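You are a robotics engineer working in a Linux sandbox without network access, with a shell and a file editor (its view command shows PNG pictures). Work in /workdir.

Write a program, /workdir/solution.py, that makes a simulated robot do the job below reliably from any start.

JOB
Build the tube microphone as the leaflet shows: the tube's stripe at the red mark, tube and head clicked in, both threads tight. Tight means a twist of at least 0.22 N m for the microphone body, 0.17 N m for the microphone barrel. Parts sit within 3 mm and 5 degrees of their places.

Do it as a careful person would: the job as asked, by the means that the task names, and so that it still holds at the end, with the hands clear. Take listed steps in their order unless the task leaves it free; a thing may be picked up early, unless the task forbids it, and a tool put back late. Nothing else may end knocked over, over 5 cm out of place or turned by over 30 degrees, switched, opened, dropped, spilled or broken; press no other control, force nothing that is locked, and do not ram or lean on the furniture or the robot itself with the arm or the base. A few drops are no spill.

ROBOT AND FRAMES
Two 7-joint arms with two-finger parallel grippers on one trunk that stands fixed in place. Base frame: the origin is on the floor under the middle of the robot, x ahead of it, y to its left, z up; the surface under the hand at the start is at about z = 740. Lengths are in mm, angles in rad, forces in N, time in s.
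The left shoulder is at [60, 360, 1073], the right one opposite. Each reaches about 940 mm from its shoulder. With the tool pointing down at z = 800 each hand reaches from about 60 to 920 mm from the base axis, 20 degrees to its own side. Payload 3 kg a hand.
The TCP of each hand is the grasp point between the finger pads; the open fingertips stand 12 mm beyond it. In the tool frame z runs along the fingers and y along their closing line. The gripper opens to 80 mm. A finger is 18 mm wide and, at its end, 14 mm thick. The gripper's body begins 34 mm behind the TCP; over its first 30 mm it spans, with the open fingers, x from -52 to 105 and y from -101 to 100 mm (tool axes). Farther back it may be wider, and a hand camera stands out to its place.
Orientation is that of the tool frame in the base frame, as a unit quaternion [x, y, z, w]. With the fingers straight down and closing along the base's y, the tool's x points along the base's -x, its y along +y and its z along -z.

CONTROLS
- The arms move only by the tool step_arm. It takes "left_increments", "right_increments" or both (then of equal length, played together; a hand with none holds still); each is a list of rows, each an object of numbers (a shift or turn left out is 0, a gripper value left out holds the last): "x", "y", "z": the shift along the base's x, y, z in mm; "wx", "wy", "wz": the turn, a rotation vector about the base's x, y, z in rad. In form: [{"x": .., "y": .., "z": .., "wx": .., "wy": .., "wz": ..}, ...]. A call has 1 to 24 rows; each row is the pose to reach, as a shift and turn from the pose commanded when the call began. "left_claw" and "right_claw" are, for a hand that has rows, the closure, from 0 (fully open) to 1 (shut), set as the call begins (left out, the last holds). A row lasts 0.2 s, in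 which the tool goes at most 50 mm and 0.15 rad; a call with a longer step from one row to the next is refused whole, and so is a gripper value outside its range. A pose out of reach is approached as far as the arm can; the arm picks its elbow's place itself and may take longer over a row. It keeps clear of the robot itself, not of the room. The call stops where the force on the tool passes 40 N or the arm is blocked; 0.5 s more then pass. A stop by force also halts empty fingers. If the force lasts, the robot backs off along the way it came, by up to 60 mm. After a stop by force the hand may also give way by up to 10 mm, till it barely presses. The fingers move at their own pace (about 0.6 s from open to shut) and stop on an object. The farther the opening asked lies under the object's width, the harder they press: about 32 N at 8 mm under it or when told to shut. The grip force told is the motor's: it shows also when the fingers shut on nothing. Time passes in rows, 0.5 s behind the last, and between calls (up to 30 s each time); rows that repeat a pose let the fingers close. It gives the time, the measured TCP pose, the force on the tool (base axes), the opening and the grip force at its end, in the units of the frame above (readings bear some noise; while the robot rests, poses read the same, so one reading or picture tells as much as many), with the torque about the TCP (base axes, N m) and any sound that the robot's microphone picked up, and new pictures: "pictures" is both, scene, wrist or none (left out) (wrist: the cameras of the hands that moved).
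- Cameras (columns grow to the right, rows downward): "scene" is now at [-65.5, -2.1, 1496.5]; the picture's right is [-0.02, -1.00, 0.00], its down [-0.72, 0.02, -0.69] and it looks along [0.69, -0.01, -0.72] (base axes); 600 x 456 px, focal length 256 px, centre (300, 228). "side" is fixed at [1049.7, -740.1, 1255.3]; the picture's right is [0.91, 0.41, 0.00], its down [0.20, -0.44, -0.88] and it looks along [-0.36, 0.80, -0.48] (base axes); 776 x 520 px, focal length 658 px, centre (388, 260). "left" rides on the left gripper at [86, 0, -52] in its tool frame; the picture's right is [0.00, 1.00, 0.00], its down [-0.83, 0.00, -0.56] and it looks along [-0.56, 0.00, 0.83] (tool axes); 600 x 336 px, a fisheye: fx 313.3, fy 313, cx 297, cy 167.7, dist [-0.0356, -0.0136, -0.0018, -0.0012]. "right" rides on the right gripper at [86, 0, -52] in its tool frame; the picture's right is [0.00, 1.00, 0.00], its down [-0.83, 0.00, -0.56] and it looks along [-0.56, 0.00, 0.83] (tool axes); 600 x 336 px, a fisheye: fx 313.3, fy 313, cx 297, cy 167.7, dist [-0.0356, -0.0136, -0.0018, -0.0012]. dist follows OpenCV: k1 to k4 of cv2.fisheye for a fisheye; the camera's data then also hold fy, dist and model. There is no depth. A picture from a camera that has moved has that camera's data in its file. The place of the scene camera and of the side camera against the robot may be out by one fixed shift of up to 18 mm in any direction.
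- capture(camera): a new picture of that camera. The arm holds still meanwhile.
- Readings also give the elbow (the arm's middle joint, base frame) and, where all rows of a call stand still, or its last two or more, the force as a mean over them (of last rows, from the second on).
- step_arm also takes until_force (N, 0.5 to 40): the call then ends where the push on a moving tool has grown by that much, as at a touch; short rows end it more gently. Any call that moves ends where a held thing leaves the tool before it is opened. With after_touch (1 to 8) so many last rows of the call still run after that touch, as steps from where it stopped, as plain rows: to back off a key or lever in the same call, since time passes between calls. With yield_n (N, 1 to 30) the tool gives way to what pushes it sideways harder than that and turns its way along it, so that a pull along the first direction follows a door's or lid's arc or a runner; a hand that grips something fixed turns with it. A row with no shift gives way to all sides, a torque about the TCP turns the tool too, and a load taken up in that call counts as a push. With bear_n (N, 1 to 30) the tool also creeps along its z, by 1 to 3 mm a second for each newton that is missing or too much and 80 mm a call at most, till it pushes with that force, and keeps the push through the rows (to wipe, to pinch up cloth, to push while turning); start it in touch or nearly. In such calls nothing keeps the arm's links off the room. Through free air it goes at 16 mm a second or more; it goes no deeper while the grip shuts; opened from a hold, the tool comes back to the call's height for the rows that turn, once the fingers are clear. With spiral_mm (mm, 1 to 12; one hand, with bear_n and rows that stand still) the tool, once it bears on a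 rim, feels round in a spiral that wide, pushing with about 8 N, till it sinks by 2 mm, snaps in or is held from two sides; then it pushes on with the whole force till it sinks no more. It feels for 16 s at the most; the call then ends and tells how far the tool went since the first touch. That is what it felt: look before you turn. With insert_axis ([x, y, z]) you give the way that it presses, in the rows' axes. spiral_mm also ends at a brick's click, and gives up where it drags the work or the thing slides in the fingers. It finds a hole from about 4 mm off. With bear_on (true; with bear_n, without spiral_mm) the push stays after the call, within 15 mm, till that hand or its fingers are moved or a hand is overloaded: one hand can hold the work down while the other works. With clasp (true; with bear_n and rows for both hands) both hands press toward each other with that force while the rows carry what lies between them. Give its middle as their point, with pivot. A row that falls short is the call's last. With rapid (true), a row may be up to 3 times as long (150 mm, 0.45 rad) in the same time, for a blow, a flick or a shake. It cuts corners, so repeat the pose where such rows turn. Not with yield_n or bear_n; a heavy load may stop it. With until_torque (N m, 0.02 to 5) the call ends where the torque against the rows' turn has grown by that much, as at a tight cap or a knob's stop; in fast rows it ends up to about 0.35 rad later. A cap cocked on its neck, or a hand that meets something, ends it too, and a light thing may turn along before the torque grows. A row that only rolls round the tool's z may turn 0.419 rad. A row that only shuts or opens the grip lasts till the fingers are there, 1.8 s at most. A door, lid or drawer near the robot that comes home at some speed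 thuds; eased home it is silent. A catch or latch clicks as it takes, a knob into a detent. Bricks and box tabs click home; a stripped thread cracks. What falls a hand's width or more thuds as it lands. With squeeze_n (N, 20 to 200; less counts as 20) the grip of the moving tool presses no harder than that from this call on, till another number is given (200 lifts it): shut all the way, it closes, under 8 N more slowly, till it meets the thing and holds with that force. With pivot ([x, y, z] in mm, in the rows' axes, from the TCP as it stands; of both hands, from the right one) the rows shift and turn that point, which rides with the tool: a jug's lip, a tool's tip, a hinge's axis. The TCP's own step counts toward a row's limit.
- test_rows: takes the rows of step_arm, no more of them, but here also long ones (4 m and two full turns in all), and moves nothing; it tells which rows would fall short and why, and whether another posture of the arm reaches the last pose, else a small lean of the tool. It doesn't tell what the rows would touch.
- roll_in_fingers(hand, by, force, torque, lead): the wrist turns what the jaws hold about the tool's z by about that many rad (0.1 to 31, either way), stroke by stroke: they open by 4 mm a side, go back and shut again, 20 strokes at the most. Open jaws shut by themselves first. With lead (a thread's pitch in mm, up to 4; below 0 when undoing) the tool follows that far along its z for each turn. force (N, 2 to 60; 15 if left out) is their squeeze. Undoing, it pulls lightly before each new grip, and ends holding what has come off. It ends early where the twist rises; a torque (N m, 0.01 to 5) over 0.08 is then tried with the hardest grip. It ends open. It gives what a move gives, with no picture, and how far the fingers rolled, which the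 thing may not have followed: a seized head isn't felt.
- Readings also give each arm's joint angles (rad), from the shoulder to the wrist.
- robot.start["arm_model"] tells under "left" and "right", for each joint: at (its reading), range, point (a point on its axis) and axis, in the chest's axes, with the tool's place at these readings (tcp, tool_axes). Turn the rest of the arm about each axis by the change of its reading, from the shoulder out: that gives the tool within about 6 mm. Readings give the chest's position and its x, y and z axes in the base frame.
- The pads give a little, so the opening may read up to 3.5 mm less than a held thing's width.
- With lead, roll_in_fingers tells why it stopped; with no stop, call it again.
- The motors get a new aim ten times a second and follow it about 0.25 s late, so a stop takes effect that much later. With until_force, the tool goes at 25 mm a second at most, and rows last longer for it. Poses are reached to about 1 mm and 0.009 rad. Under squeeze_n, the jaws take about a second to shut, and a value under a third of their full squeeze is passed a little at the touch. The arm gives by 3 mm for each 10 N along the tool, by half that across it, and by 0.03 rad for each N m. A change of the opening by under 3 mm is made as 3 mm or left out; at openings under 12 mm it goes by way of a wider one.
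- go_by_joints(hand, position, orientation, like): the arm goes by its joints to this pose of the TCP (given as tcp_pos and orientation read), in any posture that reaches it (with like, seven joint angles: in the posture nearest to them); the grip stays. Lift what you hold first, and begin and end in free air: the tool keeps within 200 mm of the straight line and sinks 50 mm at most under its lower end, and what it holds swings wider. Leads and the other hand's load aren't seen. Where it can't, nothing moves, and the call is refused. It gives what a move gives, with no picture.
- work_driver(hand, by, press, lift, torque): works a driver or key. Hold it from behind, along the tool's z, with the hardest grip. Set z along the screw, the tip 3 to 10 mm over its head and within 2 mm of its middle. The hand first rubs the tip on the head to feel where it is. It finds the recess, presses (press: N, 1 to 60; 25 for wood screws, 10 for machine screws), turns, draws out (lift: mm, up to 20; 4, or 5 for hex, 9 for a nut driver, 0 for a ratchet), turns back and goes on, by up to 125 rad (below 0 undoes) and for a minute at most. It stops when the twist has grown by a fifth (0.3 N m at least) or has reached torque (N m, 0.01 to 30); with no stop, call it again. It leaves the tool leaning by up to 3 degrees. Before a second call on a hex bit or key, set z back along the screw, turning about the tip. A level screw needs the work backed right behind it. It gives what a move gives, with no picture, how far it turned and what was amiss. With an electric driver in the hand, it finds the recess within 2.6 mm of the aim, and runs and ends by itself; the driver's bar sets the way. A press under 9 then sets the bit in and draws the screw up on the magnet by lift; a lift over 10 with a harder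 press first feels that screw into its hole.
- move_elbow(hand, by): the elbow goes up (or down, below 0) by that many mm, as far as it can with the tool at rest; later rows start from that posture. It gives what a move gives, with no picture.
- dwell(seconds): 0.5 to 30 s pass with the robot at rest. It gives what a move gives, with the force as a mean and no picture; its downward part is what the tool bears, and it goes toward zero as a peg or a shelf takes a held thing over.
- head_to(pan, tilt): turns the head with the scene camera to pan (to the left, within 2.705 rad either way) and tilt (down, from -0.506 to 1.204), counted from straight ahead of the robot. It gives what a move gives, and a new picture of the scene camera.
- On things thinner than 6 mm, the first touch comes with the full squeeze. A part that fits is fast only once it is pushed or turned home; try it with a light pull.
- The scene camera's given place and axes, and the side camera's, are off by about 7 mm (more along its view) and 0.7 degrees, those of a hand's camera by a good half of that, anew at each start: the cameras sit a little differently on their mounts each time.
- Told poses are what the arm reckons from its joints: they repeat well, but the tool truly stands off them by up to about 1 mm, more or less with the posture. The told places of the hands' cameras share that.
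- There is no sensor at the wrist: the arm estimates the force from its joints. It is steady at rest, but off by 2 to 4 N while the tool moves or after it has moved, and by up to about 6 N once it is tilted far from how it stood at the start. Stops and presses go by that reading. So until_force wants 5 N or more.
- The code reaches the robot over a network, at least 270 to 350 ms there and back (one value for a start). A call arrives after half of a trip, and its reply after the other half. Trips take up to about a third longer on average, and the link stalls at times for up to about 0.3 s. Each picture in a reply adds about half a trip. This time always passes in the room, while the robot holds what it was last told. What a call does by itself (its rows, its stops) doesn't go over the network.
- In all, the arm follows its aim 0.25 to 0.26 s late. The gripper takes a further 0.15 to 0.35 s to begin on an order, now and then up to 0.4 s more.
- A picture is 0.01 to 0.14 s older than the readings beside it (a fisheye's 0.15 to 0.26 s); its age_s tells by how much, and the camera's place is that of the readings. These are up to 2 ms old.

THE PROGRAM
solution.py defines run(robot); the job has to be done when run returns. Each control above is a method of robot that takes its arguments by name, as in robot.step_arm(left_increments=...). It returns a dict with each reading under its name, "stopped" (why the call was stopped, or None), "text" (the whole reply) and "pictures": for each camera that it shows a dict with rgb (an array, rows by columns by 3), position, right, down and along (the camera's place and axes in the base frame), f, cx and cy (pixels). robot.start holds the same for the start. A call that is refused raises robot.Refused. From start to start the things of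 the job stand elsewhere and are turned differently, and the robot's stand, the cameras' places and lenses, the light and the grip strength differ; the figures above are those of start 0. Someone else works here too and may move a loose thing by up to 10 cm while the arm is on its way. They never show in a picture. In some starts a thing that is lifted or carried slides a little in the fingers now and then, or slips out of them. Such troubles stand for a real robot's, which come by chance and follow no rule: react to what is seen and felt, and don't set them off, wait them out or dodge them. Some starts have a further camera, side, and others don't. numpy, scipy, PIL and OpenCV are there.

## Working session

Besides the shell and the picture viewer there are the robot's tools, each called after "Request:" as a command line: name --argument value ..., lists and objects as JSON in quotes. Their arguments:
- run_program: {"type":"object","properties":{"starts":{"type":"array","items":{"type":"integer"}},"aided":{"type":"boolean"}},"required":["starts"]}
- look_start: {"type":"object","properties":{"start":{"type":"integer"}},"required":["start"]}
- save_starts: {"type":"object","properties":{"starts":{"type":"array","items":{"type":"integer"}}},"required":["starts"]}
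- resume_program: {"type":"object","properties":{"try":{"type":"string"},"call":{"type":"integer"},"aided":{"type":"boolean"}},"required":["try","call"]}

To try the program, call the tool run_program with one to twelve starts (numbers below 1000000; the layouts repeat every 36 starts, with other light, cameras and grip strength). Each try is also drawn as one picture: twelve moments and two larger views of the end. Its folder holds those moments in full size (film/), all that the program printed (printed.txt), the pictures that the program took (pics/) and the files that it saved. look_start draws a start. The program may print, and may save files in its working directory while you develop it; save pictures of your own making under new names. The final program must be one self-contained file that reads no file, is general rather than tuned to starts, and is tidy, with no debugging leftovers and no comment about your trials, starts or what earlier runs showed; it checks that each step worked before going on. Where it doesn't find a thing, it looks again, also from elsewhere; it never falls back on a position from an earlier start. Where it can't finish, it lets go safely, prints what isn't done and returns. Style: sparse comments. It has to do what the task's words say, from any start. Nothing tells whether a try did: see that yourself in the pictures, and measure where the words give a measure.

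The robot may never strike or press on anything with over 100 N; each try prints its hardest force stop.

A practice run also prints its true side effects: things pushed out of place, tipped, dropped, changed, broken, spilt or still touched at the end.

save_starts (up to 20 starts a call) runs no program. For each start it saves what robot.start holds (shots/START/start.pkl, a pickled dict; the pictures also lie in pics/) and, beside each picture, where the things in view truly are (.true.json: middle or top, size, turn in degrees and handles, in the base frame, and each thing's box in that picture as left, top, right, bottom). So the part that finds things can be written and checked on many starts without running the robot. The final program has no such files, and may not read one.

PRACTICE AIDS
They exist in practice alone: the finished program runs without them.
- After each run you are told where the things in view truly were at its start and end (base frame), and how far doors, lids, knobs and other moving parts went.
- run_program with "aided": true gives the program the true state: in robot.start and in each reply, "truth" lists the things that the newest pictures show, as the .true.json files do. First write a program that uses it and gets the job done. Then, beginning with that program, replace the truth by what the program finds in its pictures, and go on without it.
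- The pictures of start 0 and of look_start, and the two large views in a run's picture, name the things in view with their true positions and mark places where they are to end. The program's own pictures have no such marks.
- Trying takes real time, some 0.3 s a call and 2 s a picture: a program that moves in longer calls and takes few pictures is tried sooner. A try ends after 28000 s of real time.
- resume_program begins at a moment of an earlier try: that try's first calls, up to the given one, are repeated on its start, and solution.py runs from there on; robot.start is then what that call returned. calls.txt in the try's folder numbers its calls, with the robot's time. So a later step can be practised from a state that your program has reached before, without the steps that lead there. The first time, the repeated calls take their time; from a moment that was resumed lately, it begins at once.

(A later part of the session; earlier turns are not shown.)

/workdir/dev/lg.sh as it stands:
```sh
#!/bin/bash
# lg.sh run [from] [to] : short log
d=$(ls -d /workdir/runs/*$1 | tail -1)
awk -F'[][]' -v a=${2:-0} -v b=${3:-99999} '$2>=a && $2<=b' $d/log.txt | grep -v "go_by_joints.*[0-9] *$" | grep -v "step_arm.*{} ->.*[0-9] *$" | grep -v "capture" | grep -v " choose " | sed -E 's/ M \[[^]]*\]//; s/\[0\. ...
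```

Request:
run_program --starts '[231,232,236,240,248,216,217,219,220,225,246,242]' --aided true

```text
start 231: the program ran to its end; ended at 1351 s after 599 calls; force stops 1, the hardest at 40 N; side effects: none; picture: runs/040_start231/film.png
truly, at the start (base frame, mm): microphone foot middle [836.0, 240.0, 762.0], turned -99.0 degrees; shock washer middle [854.0, -21.0, 747.0], turned -85.0 degrees; tube damper ring middle [658.0, 171.0, 746.0], turned 71.0 degrees; pop shield middle [590.0, 382.0, 852.0], turned 90.0 degrees; microphone body middle [665.0, -224.0, 764.0], turned -9.0 degrees; microphone tube middle [501.0, 313.0, 756.0], turned -90.0 degrees; microphone barrel middle [664.0, -60.0, 766.0], turned 149.0 degrees; capsule head middle [575.0, 431.0, 765.0], turned -3.0 degrees; leaflet middle [361.0, 30.0, 873.0], turned 90.0 degrees
truly, at the end (base frame, mm): microphone foot middle [728.0, 104.0, 762.0], turned 34.0 degrees; shock washer middle [703.0, 87.0, 766.0], turned -156.0 degrees; tube damper ring middle [703.0, 87.0, 844.0], turned 49.0 degrees; pop shield middle [771.0, 133.0, 871.0], turned 34.0 degrees; microphone body middle [704.0, 87.0, 797.0], turned -57.0 degrees; microphone tube middle [704.0, 87.0, 843.0], turned -56.0 degrees; microphone barrel middle [704.0, 87.0, 851.0], turned -71.0 degrees; capsule head middle [704.0, 87.0, 928.0], turned -18.0 degrees; drum head middle [440.0, -605.0, 809.0], turned -90.0 degrees
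[106] Trouble with the foot: stopped in row 3 (left hand): the force on the tool passed its limit at 40 N (the readings are from after the stop); the commanded pose is now the measured one.
[598] The microphone is built.
[598] calls 598 real 1788

start 232: the program ran to its end; ended at 1507 s after 657 calls; force stops 0; side effects: none; picture: runs/040_start232/film.png
truly, at the start (base frame, mm): microphone foot middle [789.0, -120.0, 762.0], turned 15.0 degrees; shock washer middle [816.0, 68.0, 747.0], turned 46.0 degrees; tube damper ring middle [759.0, 326.0, 746.0], turned 134.0 degrees; pop shield middle [590.0, 382.0, 852.0], turned 90.0 degrees; microphone body middle [613.0, -126.0, 764.0], turned 97.0 degrees; microphone tube middle [739.0, 202.0, 756.0], turned -174.0 degrees; microphone barrel middle [620.0, 53.0, 766.0], turned -67.0 degrees; capsule head middle [504.0, 190.0, 765.0], turned 168.0 degrees; leaflet middle [361.0, 30.0, 873.0], turned 90.0 degrees
truly, at the end (base frame, mm): microphone foot middle [699.0, -93.0, 762.0], turned -69.0 degrees; shock washer middle [688.0, -65.0, 766.0], turned 36.0 degrees; tube damper ring middle [759.0, 326.0, 746.0], turned 134.0 degrees; pop shield middle [590.0, 382.0, 852.0], turned 90.0 degrees; microphone body middle [688.0, -65.0, 797.0], turned -179.0 degrees; microphone tube middle [761.0, 182.0, 756.0], turned 76.0 degrees; microphone barrel middle [620.0, 53.0, 766.0], turned -67.0 degrees; capsule head middle [504.0, 190.0, 765.0], turned 168.0 degrees; drum head middle [440.0, -605.0, 809.0], turned -90.0 degrees
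[216] Trouble with the tube: the right arm fell short.
[251] Trouble with the tube: the right arm fell short.
[341] Trouble with the tube: the right arm fell short.
[402] Trouble with the tube: the right arm fell short.
[438] Trouble with the tube: the right arm fell short.
[539] Trouble with the tube: the right arm fell short.
[577] Trouble with the tube: the right arm fell short.
[624] Trouble with the tube: the right arm fell short.
[624] Stopped: the tube couldn't be put in place.
[655] Not fitted: tube, ring, barrel, head, shield.
[655] calls 655 real 2294

start 236: the program ran to its end; ended at 979 s after 436 calls; force stops 0; side effects: none; picture: runs/040_start236/film.png
truly, at the start (base frame, mm): microphone foot middle [814.0, 91.0, 762.0], turned 131.0 degrees; shock washer middle [555.0, -47.0, 747.0], turned 90.0 degrees; tube damper ring middle [516.0, 332.0, 746.0], turned -114.0 degrees; pop shield middle [590.0, 432.0, 852.0], turned 90.0 degrees; microphone body middle [574.0, 213.0, 764.0], turned 139.0 degrees; microphone tube middle [752.0, 273.0, 756.0], turned -147.0 degrees; microphone barrel middle [631.0, 63.0, 766.0], turned 30.0 degrees; capsule head middle [790.0, 410.0, 765.0], turned -29.0 degrees; leaflet middle [361.0, 80.0, 873.0], turned 90.0 degrees
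truly, at the end (base frame, mm): microphone foot middle [676.0, -29.0, 762.0], turned -161.0 degrees; shock washer middle [704.0, -20.0, 766.0], turned 79.0 degrees; tube damper ring middle [704.0, -20.0, 844.0], turned -110.0 degrees; pop shield middle [626.0, -46.0, 871.0], turned 19.0 degrees; microphone body middle [704.0, -20.0, 797.0], turned -47.0 degrees; microphone tube middle [704.0, -20.0, 843.0], turned -48.0 degrees; microphone barrel middle [704.0, -20.0, 851.0], turned 42.0 degrees; capsule head middle [705.0, -19.0, 928.0], turned 51.0 degrees; drum head middle [440.0, -555.0, 809.0], turned -90.0 degrees
[263] Trouble with the ring: the ring doesn't sit in its place.
[435] The microphone is built.
[435] calls 435 real 1509

start 240: the program ran to its end; ended at 1047 s after 443 calls; force stops 0; side effects: none; picture: runs/040_start240/film.png
truly, at the start (base frame, mm): microphone foot middle [792.0, -191.0, 762.0], turned 19.0 degrees; shock washer middle [825.0, -336.0, 747.0], turned -93.0 degrees; tube damper ring middle [845.0, -63.0, 746.0], turned -17.0 degrees; pop shield middle [640.0, 282.0, 852.0], turned 90.0 degrees; microphone body middle [618.0, -91.0, 764.0], turned -171.0 degrees; microphone tube middle [626.0, 43.0, 756.0], turned -70.0 degrees; microphone barrel middle [608.0, -335.0, 766.0], turned -39.0 degrees; capsule head middle [805.0, 47.0, 765.0], turned -112.0 degrees; leaflet middle [405.0, -92.0, 873.0], turned 91.0 degrees; drum head middle [490.0, -705.0, 809.0], turned -90.0 degrees
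truly, at the end (base frame, mm): microphone foot middle [719.0, -170.0, 762.0], turned 19.0 degrees; shock washer middle [690.0, -180.0, 766.0], turned -73.0 degrees; tube damper ring middle [845.0, -63.0, 746.0], turned -17.0 degrees; pop shield middle [640.0, 282.0, 852.0], turned 90.0 degrees; microphone body middle [691.0, -180.0, 797.0], turned 71.0 degrees; microphone tube middle [691.0, -180.0, 843.0], turned 72.0 degrees; microphone barrel middle [608.0, -335.0, 766.0], turned -39.0 degrees; capsule head middle [805.0, 47.0, 765.0], turned -112.0 degrees; drum head middle [490.0, -705.0, 809.0], turned -90.0 degrees
[34] Trouble with the foot: the foot isn't where it was.
[201] Trouble with the ring: no hand can take the ring.
[240] Trouble with the ring: no hand can take the ring.
[269] Trouble with the ring: no hand can take the ring.
[320] Trouble with the ring: no hand can take the ring.
[352] Trouble with the ring: no hand can take the ring.
[381] Trouble with the ring: no hand can take the ring.
[408] Trouble with the ring: no hand can take the ring.
[441] Trouble with the ring: no hand can take the ring.
[441] Stopped: the ring couldn't be put in place.
[443] Not fitted: ring, barrel, head, shield.
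[443] calls 443 real 1377

start 248: the program ran to its end; ended at 887 s after 389 calls; force stops 0; side effects: none; picture: runs/040_start248/film.png
truly, at the start (base frame, mm): microphone foot middle [822.0, 116.0, 762.0], turned -20.0 degrees; shock washer middle [623.0, 52.0, 747.0], turned -152.0 degrees; tube damper ring middle [738.0, 233.0, 746.0], turned -93.0 degrees; pop shield middle [590.0, 332.0, 852.0], turned 90.0 degrees; microphone body middle [827.0, -134.0, 764.0], turned 40.0 degrees; microphone tube middle [435.0, 218.0, 756.0], turned 53.0 degrees; microphone barrel middle [733.0, -393.0, 766.0], turned 68.0 degrees; capsule head middle [641.0, 269.0, 765.0], turned 125.0 degrees; leaflet middle [434.0, -62.0, 873.0], turned 76.0 degrees
truly, at the end (base frame, mm): microphone foot middle [734.0, 70.0, 762.0], turned -105.0 degrees; shock washer middle [741.0, 99.0, 766.0], turned 178.0 degrees; tube damper ring middle [738.0, 233.0, 746.0], turned -93.0 degrees; pop shield middle [590.0, 332.0, 852.0], turned 90.0 degrees; microphone body middle [909.0, -112.0, 764.0], turned 38.0 degrees; microphone tube middle [435.0, 218.0, 756.0], turned 53.0 degrees; microphone barrel middle [733.0, -393.0, 766.0], turned 68.0 degrees; capsule head middle [641.0, 269.0, 765.0], turned 125.0 degrees; drum head middle [440.0, -655.0, 809.0], turned -90.0 degrees
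[94] Trouble with the body: the body isn't where it was.
[145] Trouble with the body: no hand can take the body.
[178] Trouble with the body: no hand can take the body.
[245] Trouble with the body: no hand can take the body.
[279] Trouble with the body: no hand can take the body.
[318] Trouble with the body: no hand can take the body.
[351] Trouble with the body: no hand can take the body.
[384] Trouble with the body: no hand can take the body.
[384] Stopped: the body couldn't be put in place.
[389] Not fitted: body, tube, ring, barrel, head, shield.
[389] calls 389 real 1194

start 216: the program ran to its end; ended at 978 s after 436 calls; force stops 3, the hardest at 40 N; side effects: none; picture: runs/040_start216/film.png
truly, at the start (base frame, mm): microphone foot middle [775.0, 28.0, 762.0], turned -165.0 degrees; shock washer middle [643.0, -176.0, 747.0], turned -14.0 degrees; tube damper ring middle [498.0, 58.0, 746.0], turned 52.0 degrees; pop shield middle [590.0, 332.0, 852.0], turned 90.0 degrees; microphone body middle [542.0, -238.0, 764.0], turned 93.0 degrees; microphone tube middle [656.0, 166.0, 756.0], turned -23.0 degrees; microphone barrel middle [692.0, -355.0, 766.0], turned 154.0 degrees; capsule head middle [532.0, 222.0, 760.0], turned -154.0 degrees; leaflet middle [356.0, -42.0, 873.0], turned 90.0 degrees; drum head middle [440.0, -655.0, 809.0], turned -90.0 degrees
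truly, at the end (base frame, mm): microphone foot middle [672.0, -1.0, 762.0], turned -166.0 degrees; shock washer middle [701.0, 6.0, 766.0], turned -29.0 degrees; tube damper ring middle [702.0, 6.0, 844.0], turned 137.0 degrees; pop shield middle [622.0, -13.0, 871.0], turned 14.0 degrees; microphone body middle [701.0, 6.0, 797.0], turned 131.0 degrees; microphone tube middle [701.0, 6.0, 843.0], turned 132.0 degrees; microphone barrel middle [701.0, 6.0, 851.0], turned -78.0 degrees; capsule head middle [702.0, 6.0, 928.0], turned 58.0 degrees; drum head middle [440.0, -655.0, 809.0], turned -90.0 degrees
[218] Trouble with the ring: the ring doesn't sit in its place.
[435] The microphone is built.
[435] calls 435 real 1501

start 217: the program ran to its end; ended at 891 s after 387 calls; force stops 0; side effects: none; picture: runs/040_start217/film.png
truly, at the start (base frame, mm): microphone foot middle [753.0, 7.0, 762.0], turned -158.0 degrees; shock washer middle [668.0, -393.0, 747.0], turned -153.0 degrees; tube damper ring middle [492.0, 207.0, 746.0], turned 101.0 degrees; pop shield middle [590.0, 282.0, 852.0], turned 90.0 degrees; microphone body middle [598.0, -80.0, 764.0], turned -50.0 degrees; microphone tube middle [690.0, 137.0, 756.0], turned -44.0 degrees; microphone barrel middle [687.0, -202.0, 766.0], turned 160.0 degrees; capsule head middle [759.0, 164.0, 765.0], turned -96.0 degrees; leaflet middle [367.0, -62.0, 873.0], turned 92.0 degrees
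truly, at the end (base frame, mm): microphone foot middle [692.0, 24.0, 762.0], turned -176.0 degrees; shock washer middle [722.0, 27.0, 766.0], turned -117.0 degrees; tube damper ring middle [722.0, 27.0, 844.0], turned 141.0 degrees; pop shield middle [640.0, 20.0, 871.0], turned 5.0 degrees; microphone body middle [722.0, 27.0, 797.0], turned -83.0 degrees; microphone tube middle [722.0, 27.0, 843.0], turned -80.0 degrees; microphone barrel middle [722.0, 27.0, 851.0], turned -77.0 degrees; capsule head middle [722.0, 27.0, 928.0], turned 98.0 degrees; drum head middle [440.0, -705.0, 809.0], turned -90.0 degrees
[386] The microphone is built.
[386] calls 386 real 1442

start 219: the program ran to its end; ended at 1058 s after 455 calls; force stops 0; side effects: none; picture: runs/040_start219/film.png
truly, at the start (base frame, mm): microphone foot middle [852.0, -262.0, 762.0], turned 180.0 degrees; shock washer middle [630.0, -247.0, 747.0], turned 70.0 degrees; tube damper ring middle [752.0, 222.0, 746.0], turned 68.0 degrees; pop shield middle [590.0, 332.0, 852.0], turned 90.0 degrees; microphone body middle [649.0, -13.0, 764.0], turned 39.0 degrees; microphone tube middle [589.0, 117.0, 756.0], turned 115.0 degrees; microphone barrel middle [794.0, -8.0, 766.0], turned -177.0 degrees; capsule head middle [449.0, 326.0, 765.0], turned -52.0 degrees; leaflet middle [363.0, -35.0, 873.0], turned 93.0 degrees
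truly, at the end (base frame, mm): microphone foot middle [618.0, -155.0, 762.0], turned -121.0 degrees; shock washer middle [633.0, -130.0, 766.0], turned 73.0 degrees; tube damper ring middle [634.0, -129.0, 844.0], turned 18.0 degrees; pop shield middle [591.0, -200.0, 871.0], turned 59.0 degrees; microphone body middle [633.0, -129.0, 797.0], turned 38.0 degrees; microphone tube middle [633.0, -129.0, 843.0], turned 40.0 degrees; microphone barrel middle [633.0, -129.0, 851.0], turned 68.0 degrees; capsule head middle [633.0, -129.0, 928.0], turned 73.0 degrees; drum head middle [440.0, -655.0, 809.0], turned -90.0 degrees
[168] Trouble with the tube: the tube isn't where it was.
[455] The microphone is built.
[455] calls 455 real 1653

start 220: the program ran to its end; ended at 1530 s after 693 calls; force stops 1, the hardest at 44 N; side effects: none; picture: runs/040_start220/film.png
truly, at the start (base frame, mm): microphone foot middle [816.0, 110.0, 762.0], turned -10.0 degrees; shock washer middle [566.0, -84.0, 747.0], turned -119.0 degrees; tube damper ring middle [519.0, 222.0, 746.0], turned -53.0 degrees; pop shield middle [590.0, 432.0, 852.0], turned 90.0 degrees; microphone body middle [783.0, -122.0, 764.0], turned 177.0 degrees; microphone tube middle [765.0, 266.0, 756.0], turned 137.0 degrees; microphone barrel middle [625.0, 90.0, 766.0], turned -77.0 degrees; capsule head middle [508.0, 360.0, 765.0], turned 168.0 degrees; leaflet middle [365.0, 48.0, 873.0], turned 90.0 degrees
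truly, at the end (base frame, mm): microphone foot middle [659.0, 138.0, 762.0], turned -11.0 degrees; shock washer middle [629.0, 144.0, 766.0], turned -101.0 degrees; tube damper ring middle [629.0, 144.0, 844.0], turned -91.0 degrees; pop shield middle [709.0, 128.0, 871.0], turned 169.0 degrees; microphone body middle [629.0, 144.0, 797.0], turned 29.0 degrees; microphone tube middle [629.0, 144.0, 843.0], turned 30.0 degrees; microphone barrel middle [629.0, 144.0, 851.0], turned 52.0 degrees; capsule head middle [631.0, 144.0, 928.0], turned -149.0 degrees; drum head middle [440.0, -555.0, 809.0], turned -90.0 degrees
[355] Trouble with the head: the head has slipped out of the fingers.
[395] Trouble with the head: the head has slipped out of the fingers.
[442] Trouble with the head: the head has slipped out of the fingers.
[538] Trouble with the head: the head has slipped out of the fingers.
[693] The microphone is built.
[693] calls 693 real 1900

start 225: the program ran to its end; ended at 1051 s after 461 calls; force stops 1, the hardest at 41 N; side effects: none; picture: runs/040_start225/film.png
truly, at the start (base frame, mm): microphone foot middle [768.0, 1.0, 762.0], turned -86.0 degrees; shock washer middle [677.0, -182.0, 747.0], turned 158.0 degrees; tube damper ring middle [754.0, -157.0, 746.0], turned -82.0 degrees; pop shield middle [590.0, 332.0, 852.0], turned 90.0 degrees; microphone body middle [542.0, -41.0, 764.0], turned 86.0 degrees; microphone tube middle [801.0, 160.0, 756.0], turned -35.0 degrees; microphone barrel middle [593.0, -328.0, 766.0], turned 76.0 degrees; capsule head middle [748.0, 295.0, 765.0], turned -139.0 degrees; leaflet middle [368.0, -16.0, 873.0], turned 89.0 degrees; drum head middle [440.0, -655.0, 809.0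], turned -90.0 degrees
truly, at the end (base frame, mm): microphone foot middle [684.0, -23.0, 762.0], turned -128.0 degrees; shock washer middle [702.0, 1.0, 766.0], turned 166.0 degrees; tube damper ring middle [702.0, 1.0, 844.0], turned -95.0 degrees; pop shield middle [652.0, -64.0, 871.0], turned 52.0 degrees; microphone body middle [702.0, 1.0, 797.0], turned -164.0 degrees; microphone tube middle [702.0, 1.0, 843.0], turned -162.0 degrees; microphone barrel middle [702.0, 1.0, 851.0], turned -88.0 degrees; capsule head middle [702.0, 1.0, 928.0], turned 8.0 degrees; drum head middle [440.0, -655.0, 809.0], turned -90.0 degrees
[115] Trouble with the body: the body has slipped out of the fingers.
[292] Trouble with the ring: the ring doesn't sit in its place.
[461] The microphone is built.
[461] calls 461 real 1547

start 246: the program ran to its end; ended at 1685 s after 748 calls; force stops 1, the hardest at 40 N; side effects: none; picture: runs/040_start246/film.png
truly, at the start (base frame, mm): microphone foot middle [742.0, 53.0, 762.0], turned -28.0 degrees; shock washer middle [728.0, -249.0, 747.0], turned 13.0 degrees; tube damper ring middle [600.0, 81.0, 746.0], turned 12.0 degrees; pop shield middle [590.0, 382.0, 852.0], turned 90.0 degrees; microphone body middle [533.0, 94.0, 764.0], turned 5.0 degrees; microphone tube middle [537.0, 262.0, 758.0], turned -153.0 degrees; microphone barrel middle [654.0, -139.0, 766.0], turned -48.0 degrees; capsule head middle [502.0, 358.0, 765.0], turned 93.0 degrees; leaflet middle [363.0, 67.0, 873.0], turned 92.0 degrees
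truly, at the end (base frame, mm): microphone foot middle [681.0, 5.0, 762.0], turned -104.0 degrees; shock washer middle [688.0, 35.0, 766.0], turned 44.0 degrees; tube damper ring middle [688.0, 34.0, 844.0], turned -21.0 degrees; pop shield middle [669.0, -45.0, 871.0], turned 76.0 degrees; microphone body middle [688.0, 35.0, 797.0], turned 10.0 degrees; microphone tube middle [688.0, 35.0, 843.0], turned 10.0 degrees; microphone barrel middle [688.0, 35.0, 851.0], turned 159.0 degrees; capsule head middle [689.0, 35.0, 928.0], turned 20.0 degrees; drum head middle [440.0, -605.0, 809.0], turned -90.0 degrees
[62] Trouble with the foot: stopped in row 3 (right hand): the force on the tool passed its limit at 40 N (the readings are from after the stop); the commanded pose is now the measured one.
[176] Trouble with the body: the body has slipped out of the fingers.
[274] Trouble with the tube: the fingers didn't get hold of the tube.
[320] Trouble with the tube: the fingers didn't get hold of the tube.
[385] Trouble with the tube: the fingers didn't get hold of the tube.
[748] The microphone is built.
[748] calls 748 real 2031

start 242: the program ran to its end; ended at 959 s after 412 calls; force stops 0; side effects: none; picture: runs/040_start242/film.png
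truly, at the start (base frame, mm): microphone foot middle [769.0, 127.0, 762.0], turned 130.0 degrees; shock washer middle [587.0, 22.0, 747.0], turned -63.0 degrees; tube damper ring middle [576.0, 169.0, 746.0], turned -105.0 degrees; pop shield middle [590.0, 482.0, 852.0], turned 90.0 degrees; microphone body middle [663.0, -23.0, 764.0], turned -16.0 degrees; microphone tube middle [559.0, 249.0, 756.0], turned -152.0 degrees; microphone barrel middle [856.0, -88.0, 766.0], turned 15.0 degrees; capsule head middle [759.0, 441.0, 765.0], turned -25.0 degrees; leaflet middle [380.0, 106.0, 873.0], turned 86.0 degrees
truly, at the end (base frame, mm): microphone foot middle [701.0, 134.0, 762.0], turned 68.0 degrees; shock washer middle [690.0, 106.0, 766.0], turned -41.0 degrees; tube damper ring middle [690.0, 106.0, 844.0], turned -129.0 degrees; pop shield middle [721.0, 182.0, 871.0], turned 68.0 degrees; microphone body middle [690.0, 106.0, 797.0], turned -54.0 degrees; microphone tube middle [690.0, 106.0, 843.0], turned -53.0 degrees; microphone barrel middle [690.0, 106.0, 851.0], turned 81.0 degrees; capsule head middle [690.0, 106.0, 928.0], turned 146.0 degrees; drum head middle [440.0, -505.0, 809.0], turned -90.0 degrees; drum shell middle [495.0, -790.0, 790.0], turned -90.0 degrees
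[412] The microphone is built.
[412] calls 412 real 1536
```

```bash
cd /workdir/dev; grep -n "^\[2[01][0-9]\]" ../runs/040_start232/log.txt | grep -v choose | sed -E 's/ +/ /g; s/ M \[[^]]*\]//' | cut -c1-260 | tail -24; echo; W=200 ./lg.sh 040_start240 20 75;  W=200 ./lg.sh 040_start240 195 215
```

```text
1008:[207] t550 step_arm right [ 1.31 -0.27 -2.86 0. 0. 0.34] {} -> [688.6 -66.2 890.8] F [ 2.4 -1.2 -1. ] w 25.4 28.2 right hand out of reach, approached as far as the arm can: row 1 (row 1: joint 7 at its end (1 is at the shoulder); short by 1.0 mm and 0.105
1009:[208] t550 capture right {} -> [688.6 -66.2 890.8] F [ 2.4 -1.2 -1. ] w 25.4 28.2 
1010:[208] fit tube check_load 0.57 at [688.35 -64.27 850.72] moved [ 0.71 -0.02 -0.54] [ 0. -0. 0.]
1011:[208] check_load right tube at [-0.32 1.45 39.92] z [ 0.03 0. -1. ] TRUE tube [689.0, -64.0, 874.0] yaw -103.0 tilt 0 z [838.0, 910.0]
1012:[208] fit group <lambda> 0.40 at [717.12 -52.85 740.01] moved [-0.57 1.33 0.01] [-0. 0. 0.31]
1013:[208] sight_work [699.02 -93.08 739.73] hd -69 tilt 0 TRUE foot [699.0, -93.0, 762.0] yaw -69.0 tilt 0 z [740.0, 785.0]
1014:[209] t566 step_arm right [ -1.67 1.42 -10.61 0. -0. -1.23] {} -> [686.8 -63.9 880.4] F [ 0.3 -1.2 -0.3] w 25.4 28.3 
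1015:[210] t566 capture right {} -> [686.8 -63.9 880.4] F [ 0.3 -1.2 -0.3] w 25.4 28.3 
1016:[210] fit tube check_load 0.65 at [687.45 -63.88 839.31] moved [-0.81 0.02 0.8 ] [-0. -0. -0.]
1017:[210] check_load right tube at [-0.14 0.69 40.74] z [ 0.03 -0. -1. ] TRUE tube [689.0, -64.0, 864.0] yaw -173.0 tilt 0 z [827.0, 900.0]
1018:[210] fit group <lambda> 0.45 at [699.09 -93.27 739.73] moved [ 0.2 0. -0.27] [-0. 0. -0.24]
1019:[210] sight_work [717.96 -53.4 739.85] hd 21 tilt 0 TRUE foot [699.0, -93.0, 762.0] yaw -69.0 tilt 0 z [740.0, 785.0]
1020:[211] t584 step_arm right [ 2.09 -0.74 0.92 -0. -0.01 1.57] {} -> [688.3 -66. 881.1] F [ 2. -0.1 -2.3] w 25.4 27.3 right hand out of reach, approached as far as the arm can: row 12 (row 12: joint 7 at its end (1 is at the shoulder); short by 0.0 mm and 0.
1021:[212] t585 step_arm right [ 0. 0. -21. 0. 0. 0.] {'until_force': 7} -> [687.9 -66.1 871.5] F [-0.3 0.6 -0.2] w 25.4 28.3 stopped in row 6 (right hand): the force on the tool changed by as much as was asked; 
1022:[212] height right tube 9.2
1023:[213] t603 step_arm right [0. 0. 0. 0. 0. 0.] {'bear_n': 10, 'spiral_mm': 3, 'insert_axis': [0, 0, -1]} -> [687.9 -70. 869.8] F [3.3 2.9 7. ] w 25.4 28.3 right hand out of reach, approached as far as the arm can: row 3 (row 3: joint 7 at its end (1 is at 
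1024:[213] height right tube 7.5
1025:[214] t604 step_arm right [ 0.99 5.36 26.52 -0.02 0. 0.38] {} -> [687.6 -71. 870.1] F [3.9 0.1 4.9] w 25.4 28.5 right hand out of reach, approached as far as the arm can: row 1 (row 1: joint 7 at its end (1 is at the shoulder); short by 4.0 mm and 0.052 r
1026:[215] t605 step_arm right [ 1.29 6.36 26.22 -0.01 0.01 0.33] {} -> [687.6 -71. 870.1] F [3.8 0. 5.1] w 25.4 27.6 right hand out of reach, approached as far as the arm can: row 1 (row 1: joint 7 at its end (1 is at the shoulder); short by 5.0 mm and 0.07 r
1027:[216] t606 step_arm right [ 1.29 6.36 26.22 -0.01 0.01 0.33] {} -> [687.6 -71. 870.1] F [ 3.6 -0.3 4.9] w 25.4 27.8 right hand out of reach, approached as far as the arm can: row 1 (row 1: joint 7 at its end (1 is at the shoulder); short by 5.0 mm and 0.0
1028:[216] PRINT Trouble with the tube: the right arm fell short.
1029:[217] t608 go_by_joints right {} -> [672.8 -56.9 915.3] F [ 1.5 -1.6 -1.8] w 25.4 28.6 
1030:[218] t610 go_by_joints right {} -> [673.7 -11.7 949.7] F [ 1.2 -1.6 -1.5] w 25.4 27.5 
1031:[219] t612 go_by_joints right {} -> [636.1 -67.3 881.5] F [ 2.3 0.5 -1. ] w 25.4 28.0 

[25] best leaflet q 0.37 [406.08 -90.49 740. ] hd 91 tilt 0
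[25] best rack q 0.57 [639.2 220.58 740. ] hd -90 tilt 0
[25] best foot q 0.63 [ 792.71 -190.36 740. ] hd 20 tilt 0
[25] best ring q 0.53 [846.17 -61.39 740. ] hd 0 tilt 0
[25] best barrel q 0.59 [ 648.62 -366.62 765.64] hd 141 tilt 90
[25] best body q 0.50 [618.07 -89.91 740. ] hd 10 tilt 0
[25] best tube q 0.43 [639.65 59.43 757.81] hd -131 tilt 96
[25] best head q 0.52 [810.19 58.47 765.88] hd 68 tilt 90
[25] best washer q 0.60 [ 825.91 -335.21 740. ] hd 0 tilt 0
[27] spot tube True [639.73 60.5 757.57] hd -130 tilt 96
[27] CHECKPOINT foot
[27] foot_course [ 792.71 -190.36 740. ] hd 20 tilt 0 -> [(1, 9, '[ 716.25 -142.91 740. ] hd 97 tilt 0'), (3, 3, '[709.8 -89.3 740. ] hd 97 tilt 0')]
[28] t94 step_arm right {'right_claw': 0.47} -> [630.1 48.1 866.3] F [ 0.8 -1.2 0.3] w 42.0 0.0 
[31] fit group <lambda> 0.95 at [ 791.94 -190.09 739.68] moved [-0.63 0.51 -0.32] [-0. 0. 0.13]
[31] sight_work [ 791.94 -190.09 739.68] hd 20 tilt 0 TRUE foot [792.0, -191.0, 762.0] yaw 19.0 tilt 0 z [740.0, 785.0]
[34] fit group <lambda> 0.08 at [ 788.62 -190.92 739.98] moved [-3.41 0.34 -0.02] [-0. 0. -0.06]
[34] PRINT Trouble with the foot: the foot isn't where it was.
[62] best foot q 0.60 [ 721.28 -168.81 740. ] hd 20 tilt 0
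[62] foot_course [ 721.28 -168.81 740. ] hd 20 tilt 0 -> []
[62] DONE foot True TRUE foot [721.0, -170.0, 762.0] yaw 20.0 tilt 0 z [740.0, 785.0]
[62] CHECKPOINT washer
[63] t195 step_arm right {'right_claw': 0.26} -> [ 684.5 -335.6 1070.4] F [ 1.6 -1.7 -3.4] w 59.2 0.0 
[66] spot washer True [ 825.88 -334.93 740. ] hd 0 tilt 0
[69] spot washer True [ 825.34 -335.22 740. ] hd 0 tilt 0
[73] t208 step_arm right [ -0. -0. -25. 0. 0. 0.] {'until_force': 12} -> [ 825.9 -335.3 753.1] F [ 0.8 -1.6 -0.9] w 59.2 0.0 
[74] t210 step_arm right {'right_claw': 0.61} -> [ 825.7 -335.4 753.1] F [ 0.8 -1.8 -0.7] w 40.8 31.8 
[195] fit tube check_load 0.58 at [ 690.76 -179.72 837.88] moved [ 0.15 -0.1 1.69] [ 0. -0. -0.]
[195] check_load right tube at [-0.56 0.72 38.61] z [ 0.01 0. -1. ] TRUE tube [690.0, -181.0, 860.0] yaw 72.0 tilt 0 z [823.0, 896.0]
[195] fit group <lambda> 0.76 at [ 719.93 -168.66 739.82] moved [ 0.06 0.13 -0.18] [0. 0. 0.01]
[195] sight_work [ 719.93 -168.66 739.82] hd 19 tilt 0 TRUE foot [719.0, -170.0, 762.0] yaw 19.0 tilt 0 z [740.0, 785.0]
[197] t519 step_arm right [ 0. 0. -21. 0. 0. 0.] {'until_force': 7} -> [ 690.5 -177.9 860.7] F [ 0.4 -0.9 0.7] w 25.6 33.8 stopped in row 7 (right hand): felt; 
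[197] height right tube 1.5
[197] height right tube 1.5
[198] t523 step_arm right [ 0. 0. -12.7 0. 0. 0. ] {'until_force': 24} -> [ 690.8 -177.8 859.5] F [ 1.4 -1.1 0.6] w 25.6 33.2 heard: snap stopped in row 16 (right hand): felt; 
[199] t525 step_arm right {'right_claw': 0.48} -> [ 690.7 -177.8 859.1] F [ 0.4 -0.8 0.4] w 41.6 0.1 
[201] fit group <lambda> 0.75 at [ 719.98 -169.13 739.76] moved [-0.1 -0.46 -0.24] [-0. 0. -0.18]
[201] sight_work [ 719.98 -169.13 739.76] hd 19 tilt 0 TRUE foot [719.0, -170.0, 762.0] yaw 19.0 tilt 0 z [740.0, 785.0]
[201] fit tube <genexpr> 0.72 at [ 691.33 -178.65 820.69] moved [ 0.36 0.6 -0.05] [ 0.07 0.05 -0. ]
[201] fit tube <genexpr> 0.53 at [ 691.34 -179.61 823.88] moved [ 0.38 -0.37 -0.86] [-0.04 0.1 -0. ]
[201] stands_at tube -0.1 TRUE tube [691.0, -180.0, 843.0] yaw 72.0 tilt 0 z [807.0, 879.0]
[201] DONE tube True TRUE tube [691.0, -180.0, 843.0] yaw 72.0 tilt 0 z [807.0, 879.0]
[201] CHECKPOINT ring
[201] PRINT Trouble with the ring: no hand can take the ring.
[203] fit group <lambda> 0.78 at [ 720.07 -169.35 739.69] moved [ 0.01 -0.24 -0.31] [-0. 0. 0.01]
[203] sight_work [ 720.07 -169.35 739.69] hd 19 tilt 0 TRUE foot [719.0, -170.0, 762.0] yaw 19.0 tilt 0 z [740.0, 785.0]
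[203] fit ring <genexpr> 0.23 at [ 689.71 -179.45 834.45] moved [-1.72 -0.59 -2.17] [ 0.09 -0.17 -0. ]
[203] fit ring <genexpr> 0.25 at [ 690.37 -176.98 840.96] moved [-1.07 1.88 0.33] [-0.05 -0.01 -0. ]
[203] fit ring <genexpr> 0.30 at [ 691.05 -178.07 845.2 ] moved [-0.39 0.79 0.57] [-0.03 0.02 -0. ]
[203] stands_at ring inf TRUE ring [845.0, -63.0, 746.0] yaw -17.0 tilt 0 z [740.0, 752.0]
[204] t536 step_arm right {'right_claw': 0.25} -> [ 690.9 -178.8 919.4] F [ 0.1 -1.8 0.1] w 60.4 0.2 
[206] fit group <lambda> 0.75 at [ 719.76 -169.11 739.74] moved [-0.21 0.33 -0.26] [0. 0. 0.18]
[206] sight_work [ 719.76 -169.11 739.74] hd 19 tilt 0 TRUE foot [719.0, -170.0, 762.0] yaw 19.0 tilt 0 z [740.0, 785.0]
[208] t542 step_arm right [ -0.04 -0.03 -25. 0. 0. 0. ] {'until_force': 12} -> [ 690.9 -178. 875.1] F [-0.8 -0.8 2. ] w 60.4 0.0 
[209] t544 step_arm right {'right_claw': 0.58} -> [ 690.9 -178. 875.3] F [-0.6 -0.9 1.7] w 33.6 0.0 
[210] t546 step_arm right {'right_claw': 0.24} -> [ 690.9 -178. 875.3] F [-0.7 -0.7 2. ] w 60.4 0.1 
[211] pluck_ring False
```

```bash
cd /workdir/dev; W=200 ./lg.sh 040_start248 85 150; echo; W=230 ./lg.sh 040_start220 335 600 | grep -v "best \|fit group\|fit shield"
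```

```text
[85] fit group <lambda> 0.85 at [732.31 69.2 739.98] moved [ 0.07 0.29 -0.02] [ 0. -0. -0.07]
[85] sight_work [732.31 69.2 739.98] hd -105 tilt 0 TRUE foot [734.0, 70.0, 762.0] yaw -105.0 tilt 0 z [740.0, 785.0]
[85] fit washer <genexpr> 0.64 at [741.19 98.36 759.54] moved [ 1.09 -0.02 0.56] [0.01 0.27 0. ]
[85] fit washer <genexpr> 0.79 at [742.03 98.06 761.64] moved [ 1.92 -0.32 -1.34] [0.09 0.36 0. ]
[85] stands_at washer 2.7 TRUE washer [741.0, 99.0, 766.0] yaw 178.0 tilt 0 z [759.0, 773.0]
[85] DONE washer True TRUE washer [741.0, 99.0, 766.0] yaw 178.0 tilt 0 z [759.0, 773.0]
[85] CHECKPOINT body
[88] t187 step_arm right {'right_claw': 0.3} -> [ 400.3 -519.6 1129.7] F [-0.4 0.8 -0.6] w 56.1 0.0 
[91] spot body True [ 826.85 -134.58 740. ] hd -5 tilt 0
[94] best body q 0.13 [ 865.74 -144.87 765.87] hd 52 tilt 90
[94] best body q 0.09 [ 877.51 -121.44 788. ] hd 75 tilt 180
[94] spot body False [ 826.85 -134.58 740. ] hd -5 tilt 0
[94] PRINT Trouble with the body: the body isn't where it was.
[122] best body q 0.57 [ 905.06 -116.87 740. ] hd -6 tilt 0
[126] spot tube True [413.89 220.86 757.46] hd -8 tilt 96
[127] t283 step_arm right {'right_claw': 1.0} -> [444. 245. 861.6] F [-1.8 0.6 -0.9] w 0.0 25.5 
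[132] t296 step_arm right [ 6.79 9.45 -27.65 0. 0. 0. ] {'until_force': 8} -> [803.1 -57.6 758.8] F [-0.6 2. 0. ] w 0.0 26.2 
[133] t300 step_arm right [ 51.96 -30. 0. 0. 0. 0. ] {'until_force': 10} -> [854.4 -87.3 759. ] F [-0.5 3.4 -0.1] w 0.0 25.7 
[135] t304 step_arm right {'right_claw': 0.0} -> [ 836.6 -112.8 832.5] F [-1.9 2.8 0.7] w 79.9 0.1 
[136] best body q 0.57 [ 905.99 -117.35 740. ] hd -3 tilt 0
[136] spot body True [ 905.99 -117.35 740. ] hd -3 tilt 0
[136] push_clear body 
[137] t314 step_arm right {'right_claw': 1.0} -> [ 836.6 -112.8 832.5] F [-1.9 2.8 0.7] w 0.0 29.2 
[141] t322 step_arm right [ 9.77 -5.93 -27.74 0. 0. 0. ] {'until_force': 8} -> [ 847.1 -228.9 758. ] F [-1.7 1.3 -1.6] w 0.0 29.7 
[142] t326 step_arm right [30. 51.96 0. 0. 0. 0. ] {'until_force': 10} -> [ 877.2 -176.1 758.8] F [-1.1 -1.8 0.7] w 0.0 29.2 
[144] t330 step_arm right {'right_claw': 0.0} -> [ 850.5 -160.6 831.5] F [-2.1 0.4 -1.8] w 79.5 0.1 
[145] best body q 0.67 [ 909.43 -111.79 740. ] hd -7 tilt 0
[145] spot body True [ 909.43 -111.79 740. ] hd -7 tilt 0
[145] push_clear body 
[145] PRINT Trouble with the body: no hand can take the body.

[338] fit head held_in 0.78 at [ 570.38 -199.38 859.12] moved [1.26 1.01 0.97] [-0. 0.19 -0. ]
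[340] fit head held_in 0.69 at [ 570.8 -198.9 858.91] moved [1.79 1.15 0.59] [-0. -0.11 0. ]
[343] t833 step_arm right [ 8.48 15.43 -17.75 0. 0. 0. ] {'until_force': 12} -> [ 571.2 -198.5 860.3] F [-1.8 0.4 -3. ] w 66.0 0.0 
[344] t835 step_arm right {'right_claw': 0.53} -> [ 571. -198.5 860.3] F [-2.3 1.2 -3.1] w 49.3 29.1 
[345] t837 step_arm left {'left_claw': 0.0} -> [ 581.2 -179.8 836.5] F [-0.3 0.9 0.8] w 79.9 0.0 
[346] hand_over left 
[347] fit head check_load 0.73 at [ 570.92 -199.33 859.34] moved [ 0.38 -0.01 -0.51] [ 0. 0. -0.]
[347] check_load right head at [-0.38 -0.01 0.49] z [-0. 0. -1.] TRUE head [575.0, -191.0, 851.0] yaw 62.0 tilt 44 z [808.0, 894.0]
[349] fit head held_in 0.78 at [ 569.77 -196.26 859.38] moved [1.93 0.78 1.21] [ 0. -0.08 0. ]
[349] swing_in head 0
[349] fit head held_in 0.78 at [ 569.77 -196.26 859.38] moved [1.93 0.78 1.21] [ 0. -0.08 0. ]
[352] t850 go_by_joints left {} -> [ 422.9 510. 1172.9] F [-0.2 2.2 0.7] w 79.9 0.1 stopped (right hand): the held thing left the tool; 
[355] PRINT Trouble with the head: the head has slipped out of the fingers.
[382] t918 step_arm right {'right_claw': 0.51} -> [ 685.4 -336.1 1069.9] F [-2.8 1. -2.9] w 37.7 0.0 
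[385] spot head True [ 605.95 -187.81 764.87] hd 52 tilt 66
[388] spot head True [ 606.2 -187.36 764.9 ] hd 52 tilt 65
[392] t932 step_arm right [ 7.48 7.31 -22.71 0. 0. 0. ] {'until_force': 12} -> [ 586.8 -211.1 756.5] F [-2.7 -0.7 -1.9] w 37.7 0.1 
[393] t934 step_arm right {'right_claw': 0.86} -> [ 586.7 -211.1 756.3] F [-3.1 -0.9 -2.3] w 21.8 28.9 
[395] PRINT Trouble with the head: the head has slipped out of the fingers.
[396] t939 step_arm right [-15.14 -14.51 45.39 0. 0. 0. ] {} -> [ 584.5 -212.8 833.5] F [-0.3 0.6 -4.2] w 10.9 0.0 stopped in row 1 (right hand): the held thing left the tool; 
[427] t1008 step_arm right {'right_claw': 0.51} -> [ 685.4 -335.7 1070.1] F [-1.7 1.9 -4. ] w 38.8 0.2 
[430] spot head True [ 672.58 -152.74 764.82] hd -163 tilt 66
[432] spot head True [ 672.58 -152.35 764.8 ] hd -163 tilt 66
[435] spot head True [ 672.44 -152.43 765.09] hd -163 tilt 66
[439] t1025 step_arm right [ -6.45 -1.99 -24.07 0. 0. 0. ] {'until_force': 12} -> [ 701.2 -144.1 757.4] F [-1.2 -0.6 -0.3] w 38.8 0.0 
[440] t1027 step_arm right {'right_claw': 0.86} -> [ 701. -144. 756.2] F [-1.3 0. -0.2] w 21.8 29.5 
[442] t1032 go_by_joints right {} -> [ 703.2 -143.3 833.8] F [-2.5 0.1 -0.9] w 10.9 0.0 stopped (right hand): the held thing left the tool; 
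[442] PRINT Trouble with the head: the head has slipped out of the fingers.
[506] t1169 step_arm right {'right_claw': 0.51} -> [ 685.5 -335.8 1069.8] F [-2.3 0.7 -2.1] w 38.8 0.0 
[509] spot head True [ 653.79 -136.18 763.45] hd -115 tilt 128
[512] spot head True [ 653.59 -137.02 763. ] hd -114 tilt 127
[516] t1186 step_arm right [ 6.06 13.77 -19.97 0. 0. 0. ] {'until_force': 12} -> [ 664.7 -113.4 782.9] F [-3.2 -0.1 -3.8] w 38.8 0.1 
[517] t1188 step_arm right {'right_claw': 0.86} -> [ 664.6 -113.2 782.5] F [-3. -0.1 -3.6] w 22.1 28.3 
[523] t1202 step_arm left {'left_claw': 0.18} -> [ 400.2 519.4 1130.2] F [-1.1 1.2 -0.1] w 66.0 0.0 
[524] fit head check_load 0.82 at [570.25 -98.94 859.45] moved [-2.13 -0.03 1.31] [0. 0. 0.]
[524] check_load right head at [ -1.31 0.03 -34.13] z [-1. -0. 0.] TRUE head [570.0, -108.0, 850.0] yaw -23.0 tilt 46 z [801.0, 900.0]
[528] fit head held_in 0.72 at [568.62 -99.12 858.33] moved [0.92 1.64 0.66] [ 0. 0.62 -0. ]
[530] fit head held_in 0.66 at [568.61 -99.8 858.08] moved [1.57 1.64 0.35] [-0. 0.86 0. ]
[533] t1216 step_arm left [ -0.02 -17.94 -17.41 0. 0. 0. ] {'until_force': 12} -> [570.2 -99.8 858.9] F [ 0.5 -0.4 1.3] w 66.0 0.1 
[534] t1218 step_arm left {'left_claw': 0.53} -> [570.2 -99.7 859. ] F [ 0.2 -0.4 1.1] w 49.3 28.7 
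[535] t1221 step_arm right {'right_claw': 0.0} -> [ 570.4 -123.2 836.4] F [-1. 0.3 -3.1] w 79.9 0.0 
[536] hand_over right 
[537] fit head check_load 0.73 at [568.8 -99.4 858.19] moved [ 0.37 -0.03 -0.94] [-0. -0. -0.]
[537] check_load left head at [-0.37 -0.03 0.06] z [ 0. -0. -1.] TRUE head [570.0, -109.0, 850.0] yaw -23.0 tilt 46 z [801.0, 899.0]
[538] t1225 go_by_joints left {} -> [ 569.4 -100.4 859.5] F [0. 0.4 0.5] w 38.1 0.1 stopped (left hand): the held thing left the tool; 
[538] PRINT Trouble with the head: the head has slipped out of the fingers.
[573] t1303 step_arm right {'right_claw': 0.18} -> [ 685.3 -335.3 1070.3] F [-2.5 2.3 -2.7] w 66.0 0.0 
[576] spot head True [518.7 90.16 765.22] hd 4 tilt 67
[579] spot head True [519.49 89.63 765.71] hd 2 tilt 74
[583] t1332 step_arm right [ -2.72 0.46 -24.85 0. 0. 0. ] {'until_force': 12} -> [519.7 90.9 765.4] F [-1.2 -0.3 -0.5] w 66.0 0.1 
[584] t1334 step_arm right {'right_claw': 0.53} -> [518.9 90.4 765.4] F [-1.8 -0.1 0. ] w 48.6 28.8 
[586] fit head check_load 0.41 at [520.13 90.54 790.42] moved [ 1.12 -0.01 0.24] [0. 0. 0.]
[586] check_load right head at [-0.61 0.4 -0.88] z [ 0.87 -0.33 -0.38] TRUE head [509.0, 90.0, 786.0] yaw -160.0 tilt 66 z [746.0, 825.0]
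[591] t1348 step_arm right [ 0.64 0.38 -68.37 0. 0. 0. ] {'until_force': 6} -> [589.5 -59.8 765.8] F [-4.1 0.9 1.2] w 48.6 28.5 stopped in row 19 (right hand): felt; 
[592] t1350 step_arm right {'right_claw': 0.19} -> [589.5 -59.7 765.8] F [-4.1 1.1 1.4] w 64.6 0.1 
[593] put_down right 
[594] t1353 step_arm right {'right_claw': 0.51} -> [610.3 -51.5 821.3] F [-2.4 0. -2.5] w 38.8 0.1 
[597] spot head True [583.08 -67.09 764.28] hd 15 tilt 67
[598] t1367 step_arm right {'right_claw': 0.18} -> [558.2 -68.1 845. ] F [-1. 0.3 -0.6] w 65.6 0.2 
[600] spot head True [583.05 -66.9 764.04] hd 15 tilt 67
```

```bash
cd /workdir/dev; cat Tload.py top.py; ls ../runs/040_start248/*.pkl ../runs/040_start240/*.pkl; python3 sv.py r040_start232 c3 s1 206 208 210
```

```text
exec(open('sv.py').read().split("if __name__")[0])
import time
out=[]
def counts(shape,T,v):
    misfit,weight,*_=edge_terms(v,shape,T,T,2,())
    return int(((abs(misfit)<1)*(weight>0.1)).sum()),len(misfit)
for run in sys.argv[2:]:
    V=load(run)
    for n,v in V.items():
        kinds={f[4] for f in v.fits}
        if not v.held or not kinds & {'<genexpr>','watch'}: continue
        if 'watch' in kinds and n%3 and '148' not in run: continue
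        holder=next(iter(v.held)); name,grip=v.held[holder]; tool=v.at[holder]
        own=holder==v.hand
        if not own: v.blockers.append((tool,hand_solid(25)))
        free=(3,.2,3,1e-4,1e-4,1e-4) if own else (2,2,2,1e-4,.03,1e-4)
        T,share=fit(SHAPES[name],tool@grip,[v],free,tool)
        alts=[fit(SHAPES[name],tool@spin(Y,a)@grip,[v],(4,.3 if own else 2,4,1e-4,.08,1e-4),tool)[0] for a in np.arange(-1.2,1.21,.2)]
        tl=lambda R: np.degrees(rotvec((inv(tool)@R@inv(grip))[:3,:3])[1])
        out.append((run[-3:],n,name,'own' if own else 'watch','end' if grip[2,2]<-.7 else 'side',[(tl(R),*counts(SHAPES[name],R,v),np.linalg.norm((inv(tool)@R@inv(grip))[:3,3])) for R in [T]+alts]))
pickle.dump(out,open(sys.argv[1],'wb'))
def top(j,extra=(),s=0.55,label=''):
    W,H=int(1300*s),int(800*s); im=np.full((H,W,3),255,np.uint8)
    xs=1050-np.arange(H)/s; ys=650-np.arange(W)/s
    px=lambda p:(int((650-p[1])*s),int((1050-p[0])*s))
    for h in HANDS: cv2.circle(im,px(j.arms[h].shoulder),int(745*s),(200,200,255),1)
    cols=dict(foot=(60,60,60),washer=(0,0,0),body=(0,160,200),tube=(200,0,200),ring=(0,0,255),barrel=(160,160,120),head=(255,100,0),shield=(0,120,0),rack=(80,150,220),leaflet=(210,210,210))
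    for n,T in sorted(j.things.items(),key=lambda k:k[0] not in('leaflet','rack','foot')):
        for so in SHAPES[n].solids:
            so=so.solid if isinstance(so,Plain) and np.allclose(so.T,np.eye(4)) else so
            if isinstance(so,Plain): so=Placed(so.T,so.solid)
            p=put(T,so.outline(put(inv(T),T[:3,3]+(1,1,3000)),4)[0])
            if len(p)>2: cv2.fillConvexPoly(im,cv2.convexHull(np.array([px(q) for q in p])),cols[n] if not(n=='foot' and getattr(so,'colour','')=='steel') else (255,255,255))
    for T in extra: cv2.polylines(im,[np.array([px(q) for q in put(T,rectangle((-85,85),(-55,55),0))])],True,(0,180,0),1); cv2.circle(im,px(put(T@STUD,(0,0,0))),3,(0,180,0),-1)
    cv2.putText(im,label,(5,25),0,0.8,(0,0,0),2)
    return im
../runs/040_start240/cp_129_tube.pkl
../runs/040_start240/cp_201_ring.pkl
../runs/040_start240/cp_27_foot.pkl
../runs/040_start240/cp_62_washer.pkl
../runs/040_start240/cp_88_body.pkl
../runs/040_start240/views.pkl
../runs/040_start248/cp_28_foot.pkl
../runs/040_start248/cp_57_washer.pkl
../runs/040_start248/cp_85_body.pkl
../runs/040_start248/views.pklTraceback (most recent call last):
  File "/workdir/dev/sv.py", line 30, in <module>
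    else: ims.append(show(V[int(a)],box,s,fits)); lab.append(a)
                          ~^^^^^^^^
KeyError: 206
```

View /tmp/a.png

```text
The path /tmp/a.png does not exist. Please provide a valid path.
```

```bash
cd /workdir/dev; W=160 ./lg.sh 040_start232 195 211 | grep "fit group\|sight_work"; python3 sv.py r040_start232 c2 s1.3 $(grep -o "^\[\(20[0-9]\|210\)\].*capture right" ../runs/040_start232/log.txt | sed -E 's/^\[([0-9]+)\].*/\1/' | tail -4)
```

```text
[205] fit group <lambda> 0.46 at [699.43 -93.56 739.8 ] moved [ 1.33 -0.55 -0.2 ] [ 0. 0. -0.41]
[205] sight_work [718.12 -53.89 739.87] hd 21 tilt 0 TRUE foot [699.0, -93.0, 762.0] yaw -69.0 tilt 0 z [740.0, 785.0]
[208] fit group <lambda> 0.40 at [717.12 -52.85 740.01] moved [-0.57 1.33 0.01] [-0. 0. 0.31]
[208] sight_work [699.02 -93.08 739.73] hd -69 tilt 0 TRUE foot [699.0, -93.0, 762.0] yaw -69.0 tilt 0 z [740.0, 785.0]
[210] fit group <lambda> 0.45 at [699.09 -93.27 739.73] moved [ 0.2 0. -0.27] [-0. 0. -0.24]
[210] sight_work [717.96 -53.4 739.85] hd 21 tilt 0 TRUE foot [699.0, -93.0, 762.0] yaw -69.0 tilt 0 z [740.0, 785.0]
```

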